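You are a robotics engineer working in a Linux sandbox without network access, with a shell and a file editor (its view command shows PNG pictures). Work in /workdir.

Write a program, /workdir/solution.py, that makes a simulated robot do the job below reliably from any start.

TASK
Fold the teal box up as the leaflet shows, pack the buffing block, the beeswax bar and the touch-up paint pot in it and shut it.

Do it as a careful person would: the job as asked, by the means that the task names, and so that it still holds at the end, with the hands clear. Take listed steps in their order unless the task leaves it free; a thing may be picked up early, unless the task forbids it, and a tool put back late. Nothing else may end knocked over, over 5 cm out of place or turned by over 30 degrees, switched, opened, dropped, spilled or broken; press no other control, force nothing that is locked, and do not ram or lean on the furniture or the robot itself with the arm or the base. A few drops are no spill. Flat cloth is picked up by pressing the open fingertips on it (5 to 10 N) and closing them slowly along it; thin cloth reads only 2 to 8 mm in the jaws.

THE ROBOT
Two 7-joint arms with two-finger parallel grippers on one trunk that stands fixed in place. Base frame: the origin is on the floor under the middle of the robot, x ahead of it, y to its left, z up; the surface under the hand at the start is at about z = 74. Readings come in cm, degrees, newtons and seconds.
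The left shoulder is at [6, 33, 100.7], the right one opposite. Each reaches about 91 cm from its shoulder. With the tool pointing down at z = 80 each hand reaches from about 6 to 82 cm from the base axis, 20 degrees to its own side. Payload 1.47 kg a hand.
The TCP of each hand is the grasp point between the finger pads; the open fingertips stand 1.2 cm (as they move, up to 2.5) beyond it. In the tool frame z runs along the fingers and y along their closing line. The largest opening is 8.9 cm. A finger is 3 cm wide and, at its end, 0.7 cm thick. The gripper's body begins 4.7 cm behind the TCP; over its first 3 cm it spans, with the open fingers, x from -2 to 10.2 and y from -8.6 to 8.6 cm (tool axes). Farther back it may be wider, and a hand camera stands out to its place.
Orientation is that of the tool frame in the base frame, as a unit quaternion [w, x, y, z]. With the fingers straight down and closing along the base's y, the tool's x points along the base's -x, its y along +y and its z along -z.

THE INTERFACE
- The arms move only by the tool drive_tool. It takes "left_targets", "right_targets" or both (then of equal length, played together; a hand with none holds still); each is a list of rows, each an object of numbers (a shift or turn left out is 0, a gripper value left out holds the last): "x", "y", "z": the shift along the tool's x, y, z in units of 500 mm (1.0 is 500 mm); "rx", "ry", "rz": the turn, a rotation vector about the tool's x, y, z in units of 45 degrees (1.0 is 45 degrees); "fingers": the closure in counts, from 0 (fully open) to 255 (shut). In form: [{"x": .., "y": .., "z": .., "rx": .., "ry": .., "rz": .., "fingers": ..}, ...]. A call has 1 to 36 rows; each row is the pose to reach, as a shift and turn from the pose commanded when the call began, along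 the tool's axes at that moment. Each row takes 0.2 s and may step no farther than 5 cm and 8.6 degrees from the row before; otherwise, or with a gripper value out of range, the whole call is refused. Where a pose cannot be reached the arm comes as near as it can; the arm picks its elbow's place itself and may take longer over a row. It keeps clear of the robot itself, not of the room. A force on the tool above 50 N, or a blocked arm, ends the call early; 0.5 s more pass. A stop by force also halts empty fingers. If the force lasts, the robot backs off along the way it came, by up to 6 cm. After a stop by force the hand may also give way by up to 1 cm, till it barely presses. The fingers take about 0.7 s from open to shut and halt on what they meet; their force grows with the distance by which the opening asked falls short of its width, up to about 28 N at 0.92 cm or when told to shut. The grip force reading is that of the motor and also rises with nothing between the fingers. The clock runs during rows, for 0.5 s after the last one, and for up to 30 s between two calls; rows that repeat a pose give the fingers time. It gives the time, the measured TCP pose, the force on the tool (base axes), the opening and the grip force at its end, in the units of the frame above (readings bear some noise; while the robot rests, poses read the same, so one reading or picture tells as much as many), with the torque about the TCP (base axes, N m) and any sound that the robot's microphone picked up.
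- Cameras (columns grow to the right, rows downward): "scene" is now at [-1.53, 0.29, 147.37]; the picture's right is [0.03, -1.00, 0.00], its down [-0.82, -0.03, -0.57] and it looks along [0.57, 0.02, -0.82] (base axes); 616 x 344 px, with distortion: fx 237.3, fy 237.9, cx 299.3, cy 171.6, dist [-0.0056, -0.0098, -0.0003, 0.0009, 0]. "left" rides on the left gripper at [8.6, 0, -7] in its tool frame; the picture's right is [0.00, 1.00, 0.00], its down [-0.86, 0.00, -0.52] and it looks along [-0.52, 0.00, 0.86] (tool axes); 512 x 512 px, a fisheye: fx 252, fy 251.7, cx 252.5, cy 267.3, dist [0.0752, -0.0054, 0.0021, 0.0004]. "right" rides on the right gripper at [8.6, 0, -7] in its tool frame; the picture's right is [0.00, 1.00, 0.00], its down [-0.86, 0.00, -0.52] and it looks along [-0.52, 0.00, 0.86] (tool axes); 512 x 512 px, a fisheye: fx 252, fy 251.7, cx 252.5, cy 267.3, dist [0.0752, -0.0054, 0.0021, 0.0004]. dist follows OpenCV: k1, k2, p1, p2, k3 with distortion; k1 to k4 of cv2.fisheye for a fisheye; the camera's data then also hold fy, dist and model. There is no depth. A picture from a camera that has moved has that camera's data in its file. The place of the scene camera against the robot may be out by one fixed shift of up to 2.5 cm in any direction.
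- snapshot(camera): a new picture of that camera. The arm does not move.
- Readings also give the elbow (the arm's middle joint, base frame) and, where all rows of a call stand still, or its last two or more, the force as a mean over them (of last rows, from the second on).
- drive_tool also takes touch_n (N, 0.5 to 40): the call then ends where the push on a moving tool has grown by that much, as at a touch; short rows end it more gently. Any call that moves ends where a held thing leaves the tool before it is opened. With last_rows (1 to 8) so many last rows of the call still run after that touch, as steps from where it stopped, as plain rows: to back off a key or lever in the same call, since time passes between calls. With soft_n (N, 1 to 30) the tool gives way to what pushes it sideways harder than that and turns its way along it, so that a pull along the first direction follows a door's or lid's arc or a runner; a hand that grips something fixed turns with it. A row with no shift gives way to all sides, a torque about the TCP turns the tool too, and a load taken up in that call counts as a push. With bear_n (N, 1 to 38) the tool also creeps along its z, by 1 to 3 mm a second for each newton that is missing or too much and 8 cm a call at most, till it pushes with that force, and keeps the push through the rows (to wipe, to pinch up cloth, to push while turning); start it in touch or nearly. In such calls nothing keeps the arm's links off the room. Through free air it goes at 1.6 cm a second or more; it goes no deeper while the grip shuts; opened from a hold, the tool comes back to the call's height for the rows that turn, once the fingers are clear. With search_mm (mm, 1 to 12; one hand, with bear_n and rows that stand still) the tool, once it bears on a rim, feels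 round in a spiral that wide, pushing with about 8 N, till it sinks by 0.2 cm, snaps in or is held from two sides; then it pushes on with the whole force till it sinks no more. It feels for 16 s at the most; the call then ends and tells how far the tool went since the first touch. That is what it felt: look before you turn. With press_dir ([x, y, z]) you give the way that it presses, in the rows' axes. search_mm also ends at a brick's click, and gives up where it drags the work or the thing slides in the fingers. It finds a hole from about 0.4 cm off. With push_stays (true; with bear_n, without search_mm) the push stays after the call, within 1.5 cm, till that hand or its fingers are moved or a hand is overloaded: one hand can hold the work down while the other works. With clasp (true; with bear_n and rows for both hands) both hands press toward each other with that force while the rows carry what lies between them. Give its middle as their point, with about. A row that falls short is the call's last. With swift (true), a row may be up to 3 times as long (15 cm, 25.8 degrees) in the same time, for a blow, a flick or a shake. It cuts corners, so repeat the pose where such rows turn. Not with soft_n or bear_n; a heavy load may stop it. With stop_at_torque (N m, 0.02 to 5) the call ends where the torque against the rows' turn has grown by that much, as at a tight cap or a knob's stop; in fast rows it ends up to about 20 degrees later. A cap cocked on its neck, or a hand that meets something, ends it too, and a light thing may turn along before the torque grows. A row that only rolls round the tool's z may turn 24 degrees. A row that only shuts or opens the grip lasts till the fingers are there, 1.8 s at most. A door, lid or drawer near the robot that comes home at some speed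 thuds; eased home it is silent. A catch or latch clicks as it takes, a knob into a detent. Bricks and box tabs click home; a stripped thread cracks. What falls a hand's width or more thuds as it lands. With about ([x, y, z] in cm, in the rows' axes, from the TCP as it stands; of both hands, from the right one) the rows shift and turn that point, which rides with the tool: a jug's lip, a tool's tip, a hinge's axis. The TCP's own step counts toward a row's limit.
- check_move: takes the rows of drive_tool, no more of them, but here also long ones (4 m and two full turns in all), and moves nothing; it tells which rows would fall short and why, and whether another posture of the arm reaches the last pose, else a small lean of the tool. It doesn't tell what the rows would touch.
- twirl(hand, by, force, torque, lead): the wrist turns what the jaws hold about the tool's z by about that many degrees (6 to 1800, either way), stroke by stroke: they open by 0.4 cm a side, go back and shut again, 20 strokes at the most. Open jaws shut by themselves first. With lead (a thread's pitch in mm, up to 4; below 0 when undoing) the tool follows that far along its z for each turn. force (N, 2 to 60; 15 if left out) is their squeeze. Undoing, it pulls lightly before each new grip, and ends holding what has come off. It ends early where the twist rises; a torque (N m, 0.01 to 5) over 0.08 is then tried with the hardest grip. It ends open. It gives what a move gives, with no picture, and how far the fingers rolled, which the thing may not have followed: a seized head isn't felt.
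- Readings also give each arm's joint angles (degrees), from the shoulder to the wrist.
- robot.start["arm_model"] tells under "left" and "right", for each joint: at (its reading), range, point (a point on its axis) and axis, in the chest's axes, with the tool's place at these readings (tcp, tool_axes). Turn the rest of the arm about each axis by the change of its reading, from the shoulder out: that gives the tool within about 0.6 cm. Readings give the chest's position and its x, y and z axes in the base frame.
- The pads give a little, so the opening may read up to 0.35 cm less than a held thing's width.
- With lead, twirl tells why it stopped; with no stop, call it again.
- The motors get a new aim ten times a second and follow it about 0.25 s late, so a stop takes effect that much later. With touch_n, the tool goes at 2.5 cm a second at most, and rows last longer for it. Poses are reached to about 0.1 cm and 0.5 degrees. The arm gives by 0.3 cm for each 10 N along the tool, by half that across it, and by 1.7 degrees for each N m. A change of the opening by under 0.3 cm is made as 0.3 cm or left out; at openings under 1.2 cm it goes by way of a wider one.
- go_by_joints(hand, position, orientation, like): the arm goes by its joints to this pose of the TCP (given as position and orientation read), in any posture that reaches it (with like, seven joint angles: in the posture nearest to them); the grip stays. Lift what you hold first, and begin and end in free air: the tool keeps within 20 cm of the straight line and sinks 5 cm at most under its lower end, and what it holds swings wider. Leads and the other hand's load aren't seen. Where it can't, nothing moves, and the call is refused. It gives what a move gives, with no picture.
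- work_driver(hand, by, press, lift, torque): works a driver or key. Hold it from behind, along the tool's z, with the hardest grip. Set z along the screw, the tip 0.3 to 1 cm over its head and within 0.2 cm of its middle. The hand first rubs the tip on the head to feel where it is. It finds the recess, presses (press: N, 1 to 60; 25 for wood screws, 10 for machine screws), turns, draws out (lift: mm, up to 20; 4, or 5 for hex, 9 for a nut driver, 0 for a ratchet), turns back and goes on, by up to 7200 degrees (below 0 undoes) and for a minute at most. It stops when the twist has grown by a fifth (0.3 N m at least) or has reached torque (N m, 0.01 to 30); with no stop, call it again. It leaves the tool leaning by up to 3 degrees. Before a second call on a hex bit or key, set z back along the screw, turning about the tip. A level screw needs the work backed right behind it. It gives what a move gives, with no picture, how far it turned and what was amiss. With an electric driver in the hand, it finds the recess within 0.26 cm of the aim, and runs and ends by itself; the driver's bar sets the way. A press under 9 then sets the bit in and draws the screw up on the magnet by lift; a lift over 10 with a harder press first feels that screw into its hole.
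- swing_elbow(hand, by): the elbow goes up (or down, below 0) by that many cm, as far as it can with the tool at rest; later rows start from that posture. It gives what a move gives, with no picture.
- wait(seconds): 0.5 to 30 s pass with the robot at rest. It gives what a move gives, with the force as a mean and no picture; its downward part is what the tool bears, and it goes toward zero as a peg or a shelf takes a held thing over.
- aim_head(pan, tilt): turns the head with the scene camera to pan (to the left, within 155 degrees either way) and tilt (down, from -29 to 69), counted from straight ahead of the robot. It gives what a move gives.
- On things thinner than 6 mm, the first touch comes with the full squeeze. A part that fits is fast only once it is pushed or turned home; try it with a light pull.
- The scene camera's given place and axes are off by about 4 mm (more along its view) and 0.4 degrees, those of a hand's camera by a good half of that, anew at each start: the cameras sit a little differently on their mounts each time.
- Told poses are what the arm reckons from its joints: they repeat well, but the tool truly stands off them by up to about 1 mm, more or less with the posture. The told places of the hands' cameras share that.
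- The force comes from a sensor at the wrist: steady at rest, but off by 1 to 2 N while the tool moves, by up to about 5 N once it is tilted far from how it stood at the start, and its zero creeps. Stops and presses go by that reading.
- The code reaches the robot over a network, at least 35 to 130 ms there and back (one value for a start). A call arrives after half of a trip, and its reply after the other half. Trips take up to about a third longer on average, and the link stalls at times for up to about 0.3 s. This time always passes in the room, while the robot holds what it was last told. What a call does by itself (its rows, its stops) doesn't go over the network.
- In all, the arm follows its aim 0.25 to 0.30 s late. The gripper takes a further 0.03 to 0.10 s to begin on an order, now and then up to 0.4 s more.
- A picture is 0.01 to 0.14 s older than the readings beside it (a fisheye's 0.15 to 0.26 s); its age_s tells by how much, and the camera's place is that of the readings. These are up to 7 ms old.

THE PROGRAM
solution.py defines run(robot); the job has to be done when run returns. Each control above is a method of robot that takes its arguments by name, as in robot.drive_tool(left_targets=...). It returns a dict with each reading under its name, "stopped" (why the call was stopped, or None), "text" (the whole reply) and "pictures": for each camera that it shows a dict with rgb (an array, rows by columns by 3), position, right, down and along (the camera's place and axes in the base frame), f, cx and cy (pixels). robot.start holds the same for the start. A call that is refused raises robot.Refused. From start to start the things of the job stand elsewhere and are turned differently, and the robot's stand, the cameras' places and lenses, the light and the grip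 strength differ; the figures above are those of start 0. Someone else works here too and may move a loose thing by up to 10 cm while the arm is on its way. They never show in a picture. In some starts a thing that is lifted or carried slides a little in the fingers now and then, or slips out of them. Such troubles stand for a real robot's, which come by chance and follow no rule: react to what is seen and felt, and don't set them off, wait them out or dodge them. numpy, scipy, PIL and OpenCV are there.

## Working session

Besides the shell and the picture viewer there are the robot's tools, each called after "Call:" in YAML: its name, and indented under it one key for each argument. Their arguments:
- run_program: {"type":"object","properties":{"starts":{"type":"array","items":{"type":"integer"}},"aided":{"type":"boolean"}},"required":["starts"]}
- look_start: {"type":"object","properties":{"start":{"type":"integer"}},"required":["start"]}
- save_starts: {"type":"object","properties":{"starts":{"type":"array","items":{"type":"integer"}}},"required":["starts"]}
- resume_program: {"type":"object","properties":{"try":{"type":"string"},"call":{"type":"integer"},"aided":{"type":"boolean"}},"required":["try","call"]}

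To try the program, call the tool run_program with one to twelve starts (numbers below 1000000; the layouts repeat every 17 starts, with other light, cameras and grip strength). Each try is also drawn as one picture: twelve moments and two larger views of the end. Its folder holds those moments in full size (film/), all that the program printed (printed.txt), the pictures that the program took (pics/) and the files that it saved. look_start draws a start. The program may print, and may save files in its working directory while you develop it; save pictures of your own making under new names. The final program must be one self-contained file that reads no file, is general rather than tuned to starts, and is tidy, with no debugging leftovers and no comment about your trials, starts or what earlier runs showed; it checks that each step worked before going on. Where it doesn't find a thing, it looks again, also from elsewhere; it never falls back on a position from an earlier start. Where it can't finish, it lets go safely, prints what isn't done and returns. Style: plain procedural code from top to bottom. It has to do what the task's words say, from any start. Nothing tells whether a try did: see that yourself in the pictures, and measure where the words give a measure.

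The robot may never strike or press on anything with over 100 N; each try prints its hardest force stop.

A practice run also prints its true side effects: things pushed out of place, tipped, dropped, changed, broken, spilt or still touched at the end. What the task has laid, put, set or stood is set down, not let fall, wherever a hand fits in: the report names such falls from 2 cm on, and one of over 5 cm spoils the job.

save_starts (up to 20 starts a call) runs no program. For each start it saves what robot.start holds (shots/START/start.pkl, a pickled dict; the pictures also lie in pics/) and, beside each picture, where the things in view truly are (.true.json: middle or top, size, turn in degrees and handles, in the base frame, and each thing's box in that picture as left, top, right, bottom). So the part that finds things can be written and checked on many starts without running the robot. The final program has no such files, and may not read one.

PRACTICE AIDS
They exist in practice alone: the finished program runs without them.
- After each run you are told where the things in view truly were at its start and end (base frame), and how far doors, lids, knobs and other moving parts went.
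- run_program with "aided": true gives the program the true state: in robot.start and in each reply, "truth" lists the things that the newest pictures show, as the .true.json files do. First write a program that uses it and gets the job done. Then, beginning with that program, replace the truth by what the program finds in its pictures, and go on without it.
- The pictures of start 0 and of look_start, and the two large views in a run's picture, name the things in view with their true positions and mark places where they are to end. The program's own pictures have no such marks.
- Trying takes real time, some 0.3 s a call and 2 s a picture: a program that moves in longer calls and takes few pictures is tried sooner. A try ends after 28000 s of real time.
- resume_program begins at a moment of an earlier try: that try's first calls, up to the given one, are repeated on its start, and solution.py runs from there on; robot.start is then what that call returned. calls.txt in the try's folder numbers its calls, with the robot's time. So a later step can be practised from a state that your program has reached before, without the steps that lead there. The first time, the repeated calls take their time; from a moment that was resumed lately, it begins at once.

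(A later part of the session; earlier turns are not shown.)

Call:
run_program:
  starts: [42,43,44,45,46,47]

```text
start 42: the program ran to its end; ended at 785 s after 344 calls; force stops 0; side effects: none; picture: runs/097_start42/film.png
truly, at the start (base frame, cm): teal box middle [49.1, 13.9, 74.1], turned 24.0 degrees; buffing block middle [29.2, -27.9, 75.9], turned -76.0 degrees; teal box inside top [49.1, 14.1, 74.3], turned 24.0 degrees; beeswax bar middle [36.7, -25.3, 75.9], turned -65.0 degrees; touch-up paint pot middle [44.3, -22.6, 76.1], turned -71.0 degrees; teal box left side middle [39.0, 9.5, 74.1], turned to 0.0 degrees (shut 90.0, open 0.0); teal box back wall middle [45.2, 22.9, 74.1], turned to -0.0 degrees (shut 90.0, open 0.0); teal box left back ear middle [35.1, 18.4, 74.1], turned to 0.0 degrees (shut 90.0, open 0.0); teal box front wall middle [53.1, 4.9, 74.1], turned to -0.0 degrees (shut 90.0, open 0.0); teal box left front ear middle [43.0, 0.3, 74.1], turned to -0.0 degrees (shut 90.0, open 0.0); teal box wall top middle [54.2, 2.4, 74.1], turned to -0.0 degrees (shut 90.0, open 0.0); teal box right side middle [59.3, 18.4, 74.1], turned to 0.0 degrees (shut 90.0, open 0.0); teal box right back ear middle [55.3, 27.3, 74.1], turned to 0.0 degrees (shut 90.0, open 0.0); teal box inner wall middle [55.3, 0.0, 74.1], turned to 0.0 degrees (shut 90.0, open 0.0); teal box lid middle [41.5, 31.5, 74.1], turned to 0.0 degrees (shut 90.0, open 0.0); teal box left lid wing middle [32.2, 27.7, 74.1], turned to 0.0 degrees (shut 90.0, open 0.0)
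truly, at the end (base frame, cm): teal box wall top middle [39.9, 8.5, 79.0], turned to 82.6 degrees (shut 90.0, open 0.0); teal box lid middle [39.7, 16.3, 78.9], turned to 92.6 degrees (shut 90.0, open 0.0); teal box lid flap middle [39.9, 9.3, 77.0], turned to 87.0 degrees (shut 90.0, open 0.0); teal box inner wall middle [39.9, 8.9, 76.7], turned to 96.4 degrees (shut 90.0, open 0.0); teal box front wall middle [39.9, 8.2, 76.6], turned to 89.4 degrees (shut 90.0, open 0.0); teal box left lid wing middle [31.7, 15.9, 77.1], turned to 93.7 degrees (shut 90.0, open 0.0); teal box left side middle [31.1, 15.5, 76.6], turned to 90.6 degrees (shut 90.0, open 0.0); teal box right side middle [48.4, 15.8, 76.6], turned to 90.0 degrees (shut 90.0, open 0.0); teal box back wall middle [39.6, 23.1, 76.6], turned to 87.4 degrees (shut 90.0, open 0.0); small goods board middle [36.7, -25.3, 74.4], turned -71.0 degrees
truly, parts that move: teal box left side turns from 90 (shut) to 0 (open) degrees: 0 at the start, 0 to 151.2 on the way, 90.6 at the end; teal box back wall turns from 90 (shut) to 0 (open) degrees: -0 at the start, -0.1 to 90.6 on the way, 87.4 at the end; teal box left back ear turns from 90 (shut) to 0 (open) degrees: 0 at the start, -46.9 to 172 on the way, 89.5 at the end; teal box front wall turns from 90 (shut) to 0 (open) degrees: -0 at the start, -0.1 to 90.6 on the way, 89.4 at the end; teal box left front ear turns from 90 (shut) to 0 (open) degrees: -0 at the start, -46.9 to 171 on the way, 89.6 at the end; teal box wall top turns from 90 (shut) to 0 (open) degrees: -0 at the start, -0 to 98.5 on the way, 82.6 at the end; teal box right side turns from 90 (shut) to 0 (open) degrees: 0 at the start, -0.1 to 149.2 on the way, 90 at the end; teal box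 right back ear turns from 90 (shut) to 0 (open) degrees: 0 at the start, -39.2 to 172 on the way, 89.4 at the end
The box is folded, packed and shut.

start 43: the program ran to its end; ended at 728 s after 326 calls; force stops 0; side effects: none; picture: runs/097_start43/film.png
truly, at the start (base frame, cm): teal box middle [41.6, 20.5, 74.1], turned -10.0 degrees; buffing block middle [34.7, -23.8, 75.9], turned -35.0 degrees; teal box inside top [41.6, 20.7, 74.3], turned -10.0 degrees; beeswax bar middle [38.7, -16.9, 75.9], turned -24.0 degrees; touch-up paint pot middle [42.6, -9.9, 76.1], turned -30.0 degrees; small goods board middle [38.7, -16.9, 74.4], turned -30.0 degrees; teal box front wall middle [39.9, 10.9, 74.1], turned to -0.0 degrees (shut 90.0, open 0.0); teal box wall top middle [39.4, 8.2, 74.1], turned to -0.0 degrees (shut 90.0, open 0.0); teal box right side middle [52.5, 18.6, 74.1], turned to 0.0 degrees (shut 90.0, open 0.0); teal box right front ear middle [50.7, 8.8, 74.1], turned to -0.0 degrees (shut 90.0, open 0.0); teal box inner wall middle [38.9, 5.5, 74.1], turned to 0.0 degrees (shut 90.0, open 0.0); teal box back wall middle [43.3, 30.2, 74.1], turned to -0.0 degrees (shut 90.0, open 0.0); teal box left side middle [30.7, 22.5, 74.1], turned to 0.0 degrees (shut 90.0, open 0.0); teal box left front ear middle [29.0, 12.6, 74.1], turned to -0.0 degrees (shut 90.0, open 0.0); teal box right back ear middle [54.2, 28.2, 74.1], turned to 0.0 degrees (shut 90.0, open 0.0); teal box left back ear middle [32.4, 32.1, 74.1], turned to 0.0 degrees (shut 90.0, open 0.0)
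truly, at the end (base frame, cm): teal box wall top middle [39.6, 9.1, 79.0], turned to 82.4 degrees (shut 90.0, open 0.0); teal box lid middle [39.5, 16.9, 78.9], turned to 93.3 degrees (shut 90.0, open 0.0); teal box lid flap middle [39.6, 9.9, 76.8], turned to 86.4 degrees (shut 90.0, open 0.0); teal box inner wall middle [39.6, 9.5, 76.7], turned to 96.6 degrees (shut 90.0, open 0.0); teal box front wall middle [39.6, 8.7, 76.6], turned to 89.4 degrees (shut 90.0, open 0.0); teal box left side middle [30.9, 16.1, 76.6], turned to 91.0 degrees (shut 90.0, open 0.0); teal box right side middle [48.2, 16.2, 76.6], turned to 89.7 degrees (shut 90.0, open 0.0); teal box back wall middle [39.5, 23.7, 76.6], turned to 87.5 degrees (shut 90.0, open 0.0); small goods board middle [38.7, -16.9, 74.4], turned -30.0 degrees
truly, parts that move: teal box front wall turns from 90 (shut) to 0 (open) degrees: -0 at the start, -0 to 90.6 on the way, 89.4 at the end; teal box wall top turns from 90 (shut) to 0 (open) degrees: -0 at the start, -0 to 98.4 on the way, 82.4 at the end; teal box right side turns from 90 (shut) to 0 (open) degrees: 0 at the start, -0.1 to 149.2 on the way, 89.7 at the end; teal box right front ear turns from 90 (shut) to 0 (open) degrees: -0 at the start, -39.4 to 171.5 on the way, 89.6 at the end; teal box inner wall turns from 90 (shut) to 0 (open) degrees: 0 at the start, 0 to 109.9 on the way, 96.6 at the end; teal box back wall turns from 90 (shut) to 0 (open) degrees: -0 at the start, -0.2 to 90.6 on the way, 87.5 at the end; teal box left side turns from 90 (shut) to 0 (open) degrees: 0 at the start, -0.1 to 151.7 on the way, 91 at the end; teal box left front ear turns from 90 (shut) to 0 (open) degrees: -0 at the start, -48.7 to 167.3 on the way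, 89.6 at the end
The box is folded, packed and shut.

start 44: the program ran to its end; ended at 708 s after 330 calls; force stops 0; side effects: none; picture: runs/097_start44/film.png
truly, at the start (base frame, cm): teal box middle [42.3, 11.4, 74.1], turned -94.0 degrees; buffing block middle [59.4, -12.2, 75.9], turned 97.0 degrees; teal box inside top [42.5, 11.4, 74.3], turned -94.0 degrees; beeswax bar middle [51.5, -13.8, 75.9], turned 108.0 degrees; touch-up paint pot middle [43.7, -15.5, 76.1], turned 102.0 degrees; small goods board middle [51.5, -13.8, 74.4], turned 102.0 degrees; teal box left side middle [43.1, 22.5, 74.1], turned to 0.0 degrees (shut 90.0, open 0.0); teal box left front ear middle [33.1, 23.1, 74.1], turned to -0.0 degrees (shut 90.0, open 0.0); teal box right side middle [41.6, 0.4, 74.1], turned to 0.0 degrees (shut 90.0, open 0.0); teal box left back ear middle [52.8, 21.8, 74.1], turned to 0.0 degrees (shut 90.0, open 0.0); teal box front wall middle [32.5, 12.1, 74.1], turned to -0.0 degrees (shut 90.0, open 0.0); teal box right back ear middle [51.4, -0.3, 74.1], turned to 0.0 degrees (shut 90.0, open 0.0); teal box back wall middle [52.1, 10.8, 74.1], turned to -0.0 degrees (shut 90.0, open 0.0); teal box wall top middle [29.8, 12.2, 74.1], turned to -0.0 degrees (shut 90.0, open 0.0); teal box right front ear middle [31.6, 1.0, 74.1], turned to -0.0 degrees (shut 90.0, open 0.0); teal box inner wall middle [27.1, 12.4, 74.1], turned to 0.0 degrees (shut 90.0, open 0.0)
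truly, at the end (base frame, cm): teal box wall top middle [39.9, 8.0, 79.0], turned to 84.9 degrees (shut 90.0, open 0.0); teal box lid middle [39.9, 15.8, 78.9], turned to 93.2 degrees (shut 90.0, open 0.0); teal box lid flap middle [39.9, 8.9, 76.8], turned to 86.5 degrees (shut 90.0, open 0.0); teal box inner wall middle [39.9, 8.4, 76.6], turned to 94.2 degrees (shut 90.0, open 0.0); teal box front wall middle [39.9, 7.7, 76.6], turned to 89.4 degrees (shut 90.0, open 0.0); teal box left lid wing middle [31.9, 15.6, 77.0], turned to 93.9 degrees (shut 90.0, open 0.0); teal box left side middle [31.3, 15.2, 76.6], turned to 90.3 degrees (shut 90.0, open 0.0); teal box right side middle [48.6, 15.1, 76.6], turned to 90.1 degrees (shut 90.0, open 0.0); teal box back wall middle [40.0, 22.7, 76.6], turned to 87.5 degrees (shut 90.0, open 0.0); small goods board middle [51.5, -13.8, 74.4], turned 102.0 degrees
truly, parts that move: teal box left side turns from 90 (shut) to 0 (open) degrees: 0 at the start, 0 to 151.6 on the way, 90.3 at the end; teal box left front ear turns from 90 (shut) to 0 (open) degrees: -0 at the start, -48.3 to 168.1 on the way, 89.6 at the end; teal box right side turns from 90 (shut) to 0 (open) degrees: 0 at the start, 0 to 150.1 on the way, 90.1 at the end; teal box left back ear turns from 90 (shut) to 0 (open) degrees: 0 at the start, -48.3 to 172 on the way, 89.4 at the end; teal box front wall turns from 90 (shut) to 0 (open) degrees: -0 at the start, -0 to 90.5 on the way, 89.4 at the end; teal box right back ear turns from 90 (shut) to 0 (open) degrees: 0 at the start, -42.7 to 172 on the way, 89.4 at the end; teal box back wall turns from 90 (shut) to 0 (open) degrees: -0 at the start, -0.1 to 90.6 on the way, 87.5 at the end; teal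 box wall top turns from 90 (shut) to 0 (open) degrees: -0 at the start, -0 to 98.4 on the way, 84.9 at the end
The box is folded, packed and shut.

start 45: the program ran to its end; ended at 717 s after 330 calls; force stops 0; side effects: none; picture: runs/097_start45/film.png
truly, at the start (base frame, cm): teal box middle [44.6, 9.3, 74.1], turned -98.0 degrees; buffing block middle [51.2, -14.4, 75.9], turned -176.0 degrees; teal box inside top [44.8, 9.3, 74.3], turned -98.0 degrees; beeswax bar middle [52.5, -22.3, 75.9], turned -165.0 degrees; touch-up paint pot middle [53.8, -30.2, 76.1], turned -171.0 degrees; teal box left side middle [46.2, 20.3, 74.1], turned to 0.0 degrees (shut 90.0, open 0.0); teal box front wall middle [34.9, 10.7, 74.1], turned to -0.0 degrees (shut 90.0, open 0.0); teal box back wall middle [54.3, 7.9, 74.1], turned to -0.0 degrees (shut 90.0, open 0.0); teal box left front ear middle [36.3, 21.7, 74.1], turned to -0.0 degrees (shut 90.0, open 0.0); teal box wall top middle [32.2, 11.1, 74.1], turned to -0.0 degrees (shut 90.0, open 0.0); teal box left back ear middle [55.9, 18.8, 74.1], turned to 0.0 degrees (shut 90.0, open 0.0); teal box right side middle [43.0, -1.6, 74.1], turned to 0.0 degrees (shut 90.0, open 0.0); teal box inner wall middle [29.5, 11.5, 74.1], turned to 0.0 degrees (shut 90.0, open 0.0); teal box right front ear middle [33.1, -0.2, 74.1], turned to -0.0 degrees (shut 90.0, open 0.0); teal box right back ear middle [52.7, -3.0, 74.1], turned to 0.0 degrees (shut 90.0, open 0.0); teal box lid middle [63.5, 6.6, 74.1], turned to 0.0 degrees (shut 90.0, open 0.0)
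truly, at the end (base frame, cm): teal box wall top middle [40.0, 8.5, 79.0], turned to 85.7 degrees (shut 90.0, open 0.0); teal box lid middle [40.1, 16.3, 78.8], turned to 93.8 degrees (shut 90.0, open 0.0); teal box lid flap middle [40.1, 9.4, 76.7], turned to 85.9 degrees (shut 90.0, open 0.0); teal box inner wall middle [40.1, 8.9, 76.6], turned to 93.5 degrees (shut 90.0, open 0.0); teal box front wall middle [40.0, 8.2, 76.6], turned to 89.4 degrees (shut 90.0, open 0.0); teal box left lid wing middle [32.0, 16.1, 77.0], turned to 93.8 degrees (shut 90.0, open 0.0); teal box right side middle [48.7, 15.6, 76.6], turned to 90.7 degrees (shut 90.0, open 0.0); teal box left side middle [31.4, 15.7, 76.6], turned to 89.9 degrees (shut 90.0, open 0.0); teal box back wall middle [40.1, 23.2, 76.6], turned to 87.5 degrees (shut 90.0, open 0.0); small goods board middle [52.5, -22.3, 74.4], turned -171.0 degrees
truly, parts that move: teal box left side turns from 90 (shut) to 0 (open) degrees: 0 at the start, 0 to 149.4 on the way, 89.9 at the end; teal box front wall turns from 90 (shut) to 0 (open) degrees: -0 at the start, -0 to 90.5 on the way, 89.4 at the end; teal box back wall turns from 90 (shut) to 0 (open) degrees: -0 at the start, -0.3 to 90.6 on the way, 87.5 at the end; teal box left front ear turns from 90 (shut) to 0 (open) degrees: -0 at the start, -39.9 to 169.1 on the way, 89.6 at the end; teal box wall top turns from 90 (shut) to 0 (open) degrees: -0 at the start, -0 to 98.5 on the way, 85.7 at the end; teal box left back ear turns from 90 (shut) to 0 (open) degrees: 0 at the start, -39.9 to 172 on the way, 89.4 at the end; teal box right side turns from 90 (shut) to 0 (open) degrees: 0 at the start, 0 to 151.1 on the way, 90.7 at the end; teal box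 inner wall turns from 90 (shut) to 0 (open) degrees: 0 at the start, 0 to 108.9 on the way, 93.5 at the end
The box is folded, packed and shut.

start 46: the program ran to its end; ended at 725 s after 334 calls; force stops 0; side effects: none; picture: runs/097_start46/film.png
truly, at the start (base frame, cm): teal box middle [52.6, 18.2, 74.1], turned 26.0 degrees; buffing block middle [44.7, -11.4, 75.9], turned 140.0 degrees; teal box inside top [52.5, 18.4, 74.3], turned 26.0 degrees; beeswax bar middle [40.1, -17.9, 75.9], turned 151.0 degrees; touch-up paint pot middle [35.4, -24.4, 76.1], turned 145.0 degrees; small goods board middle [40.1, -17.9, 74.4], turned 145.0 degrees; teal box left side middle [42.7, 13.3, 74.1], turned to 0.0 degrees (shut 90.0, open 0.0); teal box left back ear middle [38.4, 22.1, 74.1], turned to 0.0 degrees (shut 90.0, open 0.0); teal box left front ear middle [47.1, 4.4, 74.1], turned to -0.0 degrees (shut 90.0, open 0.0); teal box back wall middle [48.2, 27.0, 74.1], turned to -0.0 degrees (shut 90.0, open 0.0); teal box left lid wing middle [35.0, 31.2, 74.1], turned to 0.0 degrees (shut 90.0, open 0.0); teal box front wall middle [56.9, 9.4, 74.1], turned to -0.0 degrees (shut 90.0, open 0.0); teal box wall top middle [58.2, 7.0, 74.1], turned to -0.0 degrees (shut 90.0, open 0.0); teal box inner wall middle [59.4, 4.5, 74.1], turned to 0.0 degrees (shut 90.0, open 0.0); teal box lid middle [44.1, 35.4, 74.1], turned to 0.0 degrees (shut 90.0, open 0.0); teal box right side middle [62.5, 23.1, 74.1], turned to 0.0 degrees (shut 90.0, open 0.0)
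truly, at the end (base frame, cm): teal box wall top middle [39.9, 8.4, 79.0], turned to 86.0 degrees (shut 90.0, open 0.0); teal box lid middle [40.0, 16.2, 78.9], turned to 93.2 degrees (shut 90.0, open 0.0); teal box lid flap middle [39.9, 9.2, 76.8], turned to 86.4 degrees (shut 90.0, open 0.0); teal box inner wall middle [39.9, 8.8, 76.6], turned to 93.2 degrees (shut 90.0, open 0.0); teal box front wall middle [39.9, 8.1, 76.6], turned to 89.4 degrees (shut 90.0, open 0.0); teal box left lid wing middle [31.9, 16.0, 77.0], turned to 92.2 degrees (shut 90.0, open 0.0); teal box right side middle [48.6, 15.4, 76.6], turned to 90.7 degrees (shut 90.0, open 0.0); teal box left side middle [31.3, 15.6, 76.6], turned to 89.7 degrees (shut 90.0, open 0.0); teal box back wall middle [40.1, 23.0, 76.6], turned to 87.5 degrees (shut 90.0, open 0.0); small goods board middle [40.1, -17.9, 74.4], turned 145.0 degrees
truly, parts that move: teal box left side turns from 90 (shut) to 0 (open) degrees: 0 at the start, -0.1 to 148.2 on the way, 89.7 at the end; teal box left back ear turns from 90 (shut) to 0 (open) degrees: 0 at the start, -34.9 to 172 on the way, 89.4 at the end; teal box left front ear turns from 90 (shut) to 0 (open) degrees: -0 at the start, -34.9 to 168.2 on the way, 89.6 at the end; teal box back wall turns from 90 (shut) to 0 (open) degrees: -0 at the start, -0.2 to 90.5 on the way, 87.5 at the end; teal box left lid wing turns from 90 (shut) to 0 (open) degrees: 0 at the start, 0 to 172 on the way, 92.2 at the end; teal box front wall turns from 90 (shut) to 0 (open) degrees: -0 at the start, -0 to 90.5 on the way, 89.4 at the end; teal box wall top turns from 90 (shut) to 0 (open) degrees: -0 at the start, -0 to 98.4 on the way, 86 at the end; teal box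 inner wall turns from 90 (shut) to 0 (open) degrees: 0 at the start, 0 to 109.4 on the way, 93.2 at the end
The box is folded, packed and shut.

start 47: the program ran to its end; ended at 772 s after 368 calls; force stops 0; side effects: none; picture: runs/097_start47/film.png
truly, at the start (base frame, cm): teal box middle [41.1, 16.0, 74.1], turned -113.0 degrees; buffing block middle [54.2, -10.2, 75.9], turned 142.0 degrees; teal box inside top [41.2, 15.9, 74.3], turned -113.0 degrees; beeswax bar middle [49.8, -16.9, 75.9], turned 153.0 degrees; touch-up paint pot middle [45.4, -23.6, 76.1], turned 147.0 degrees; teal box left lid wing middle [62.9, 17.6, 74.1], turned to 0.0 degrees (shut 90.0, open 0.0); teal box left back ear middle [54.4, 22.3, 74.1], turned to 0.0 degrees (shut 90.0, open 0.0); teal box lid middle [58.7, 8.5, 74.1], turned to 0.0 degrees (shut 90.0, open 0.0); teal box lid flap middle [66.8, 5.1, 74.1], turned to 0.0 degrees (shut 90.0, open 0.0); teal box back wall middle [50.1, 12.1, 74.1], turned to -0.0 degrees (shut 90.0, open 0.0); care kit box leaflet middle [84.9, 4.7, 87.3], turned -85.0 degrees; teal box left side middle [45.4, 26.1, 74.1], turned to 0.0 degrees (shut 90.0, open 0.0); teal box right lid wing middle [55.1, -0.8, 74.1], turned to 0.0 degrees (shut 90.0, open 0.0); teal box right back ear middle [45.8, 2.0, 74.1], turned to 0.0 degrees (shut 90.0, open 0.0); small goods board middle [49.8, -16.9, 74.4], turned 147.0 degrees; teal box left front ear middle [36.2, 30.0, 74.1], turned to -0.0 degrees (shut 90.0, open 0.0)
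truly, at the end (base frame, cm): teal box wall top middle [39.9, 9.4, 79.0], turned to 85.9 degrees (shut 90.0, open 0.0); teal box lid middle [39.9, 17.2, 78.8], turned to 93.5 degrees (shut 90.0, open 0.0); teal box lid flap middle [39.9, 10.2, 76.7], turned to 86.2 degrees (shut 90.0, open 0.0); teal box inner wall middle [39.9, 9.8, 76.6], turned to 93.2 degrees (shut 90.0, open 0.0); teal box front wall middle [39.9, 9.1, 76.6], turned to 89.4 degrees (shut 90.0, open 0.0); teal box right side middle [48.5, 16.5, 76.6], turned to 90.1 degrees (shut 90.0, open 0.0); teal box left side middle [31.3, 16.5, 76.6], turned to 91.4 degrees (shut 90.0, open 0.0); teal box back wall middle [39.9, 24.0, 76.6], turned to 87.5 degrees (shut 90.0, open 0.0); small goods board middle [49.8, -16.9, 74.4], turned 147.0 degrees
truly, parts that move: teal box left lid wing turns from 90 (shut) to 0 (open) degrees: 0 at the start, 0 to 172 on the way, 93.8 at the end; teal box left back ear turns from 90 (shut) to 0 (open) degrees: 0 at the start, -54.6 to 172 on the way, 89.7 at the end; teal box lid turns from 90 (shut) to 0 (open) degrees: 0 at the start, -11.6 to 93.5 on the way, 93.5 at the end; teal box lid flap turns from 90 (shut) to 0 (open) degrees: 0 at the start, 0 to 118 on the way, 86.2 at the end; teal box back wall turns from 90 (shut) to 0 (open) degrees: -0 at the start, -0.4 to 90.5 on the way, 87.5 at the end; teal box left side turns from 90 (shut) to 0 (open) degrees: 0 at the start, -0.1 to 153.3 on the way, 91.4 at the end; teal box right lid wing turns from 90 (shut) to 0 (open) degrees: 0 at the start, 0 to 172 on the way, 102.5 at the end; teal box right back ear turns from 90 (shut) to 0 (open) degrees: 0 at the start, -42.9 to 172 on the way, 89.4 at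 the end
packing the buffing block: it slipped out of the fingers
The box is folded, packed and shut.
```

View /workdir/runs/097_start47/film.png

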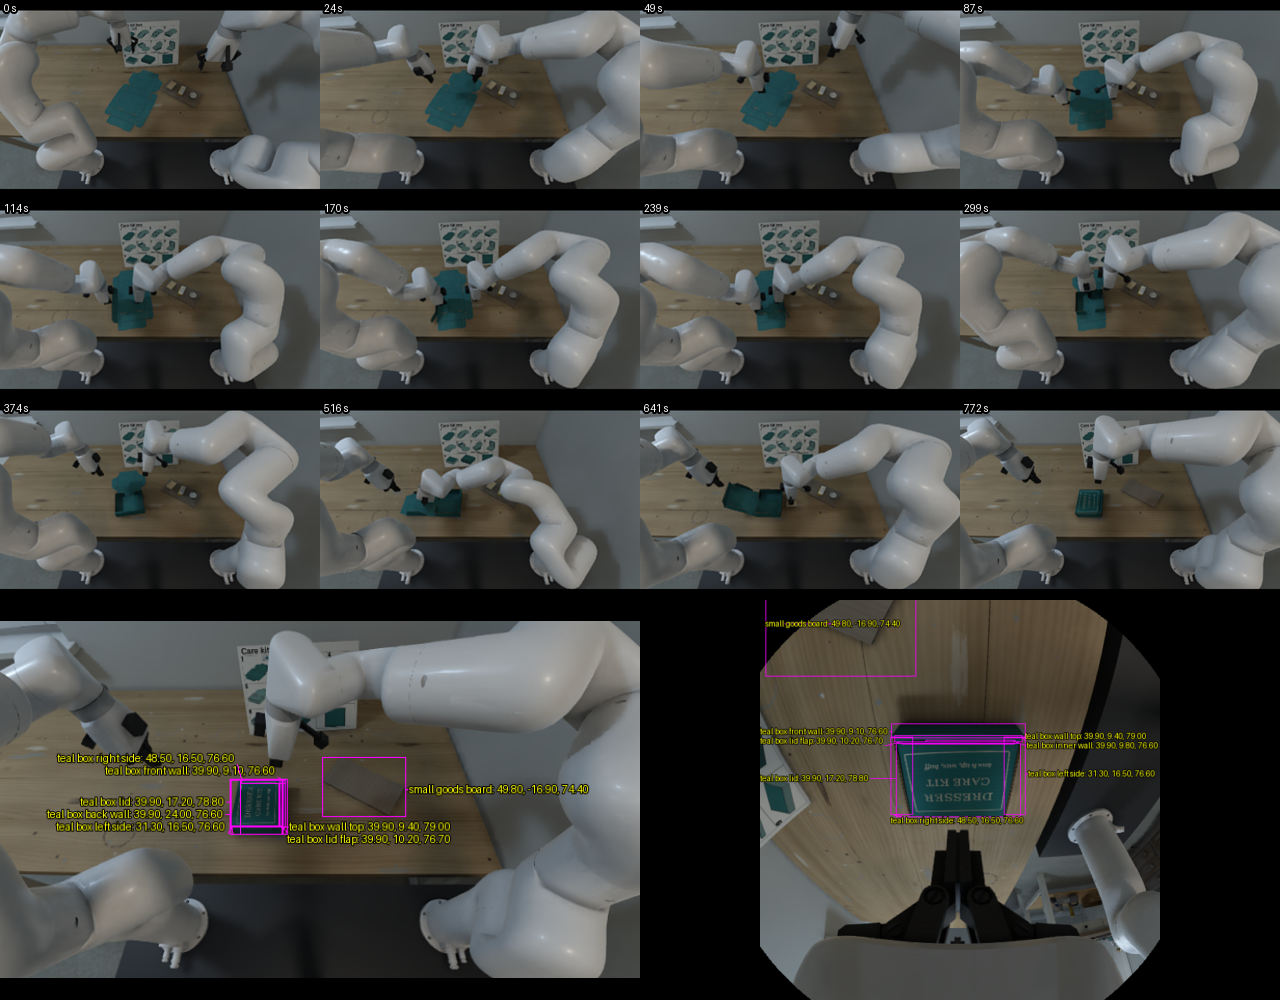

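```bash
cd /workdir && ls runs/097_start47 runs/097_start47/pics | tr '\n' ' '; echo; sed -n 1,3p runs/097_start47/calls.txt | cut -c1-300; grep -n -i "left the tool\|thud\|slip" runs/097_start47/calls.txt | cut -c1-260 | tail -8
```

```text
runs/097_start47: calls.txt film film.png pics printed.txt solution.py  runs/097_start47/pics: 000_left.json 000_left.png 000_right.json 000_right.png 000_scene.json 000_scene.png 008_left.json 008_left.png 009_right.json 009_right.png 013_left.json 013_left.png 014_right.json 014_right.png 019_left.json 019_left.png 020_right.json 020_right.png 025_left.json 025_left.png 026_right.json 026_right.png 039_left.json 039_left.png 040_right.json 040_right.png 049_left.json 049_left.png 050_right.json 050_right.png 059_left.json 059_left.png 060_right.json 060_right.png 070_left.json 070_left.png 071_right.json 071_right.png 095_left.json 095_left.png 096_right.json 096_right.png 116_left.json 116_left.png 117_right.json 117_right.png 137_left.json 137_left.png 138_right.json 138_right.png 155_left.json 155_left.png 156_right.json 156_right.png 171_left.json 171_left.png 172_right.json 172_right.png 203_left.json 203_left.png 204_right.json 204_right.png 207_left.json 207_left.png 208_right.json 208_right.png 220_left.json 220_left.png 221_right.json 221_right.png 242_left.json 242_left.png 243_right.json 243_right.png 261_left.json 261_left.png 262_right.json 262_right.png 272_left.json 272_left.png 273_right.json 273_right.png 292_left.json 292_left.png 293_right.json 293_right.png 306_left.json 306_left.png 307_right.json 307_right.png 311_right.json 311_right.png 319_left.json 319_left.png 320_right.json 320_right.png 323_right.json 323_right.png 326_right.json 326_right.png 330_right.json 330_right.png 341_left.json 341_left.png 342_right.json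 342_right.png 345_right.json 345_right.png 357_left.json 357_left.png 358_right.json 358_right.png 361_right.json 361_right.png 373_left.json 373_left.png 374_right.json 374_right.png 377_right.json 377_right.png 389_left.json 389_left.png 390_right.json 390_right.png 413_left.json 413_left.png 414_right.json 414_right.png 
1 5.5 s go_by_joints
2 11.3 s go_by_joints
3 12.5 s drive_tool
```

```bash
cd /workdir && python3 - <<'EOF'
from PIL import Image, ImageDraw
import glob
d='runs/097_start47/pics/'
names=['311_right','320_right','323_right','326_right','330_right','342_right']
ims=[(n,Image.open(d+n+'.png')) for n in names]
for s in range(42,48):
    fs=sorted(glob.glob(f'runs/097_start{s}/pics/*_right.png'))
    ims.append((f'{s} '+fs[-2][-13:-4],Image.open(fs[-2])))
W=Image.new('RGB',(6*256,2*256))
for k,(n,im) in enumerate(ims):
    im=im.crop((76,40,436,400)).resize((256,256)); ImageDraw.Draw(im).text((3,3),n,fill='yellow'); W.paste(im,(k%6*256,k//6*256))
W.save('pics/a.png')
EOF
```

```text
(no output)
```

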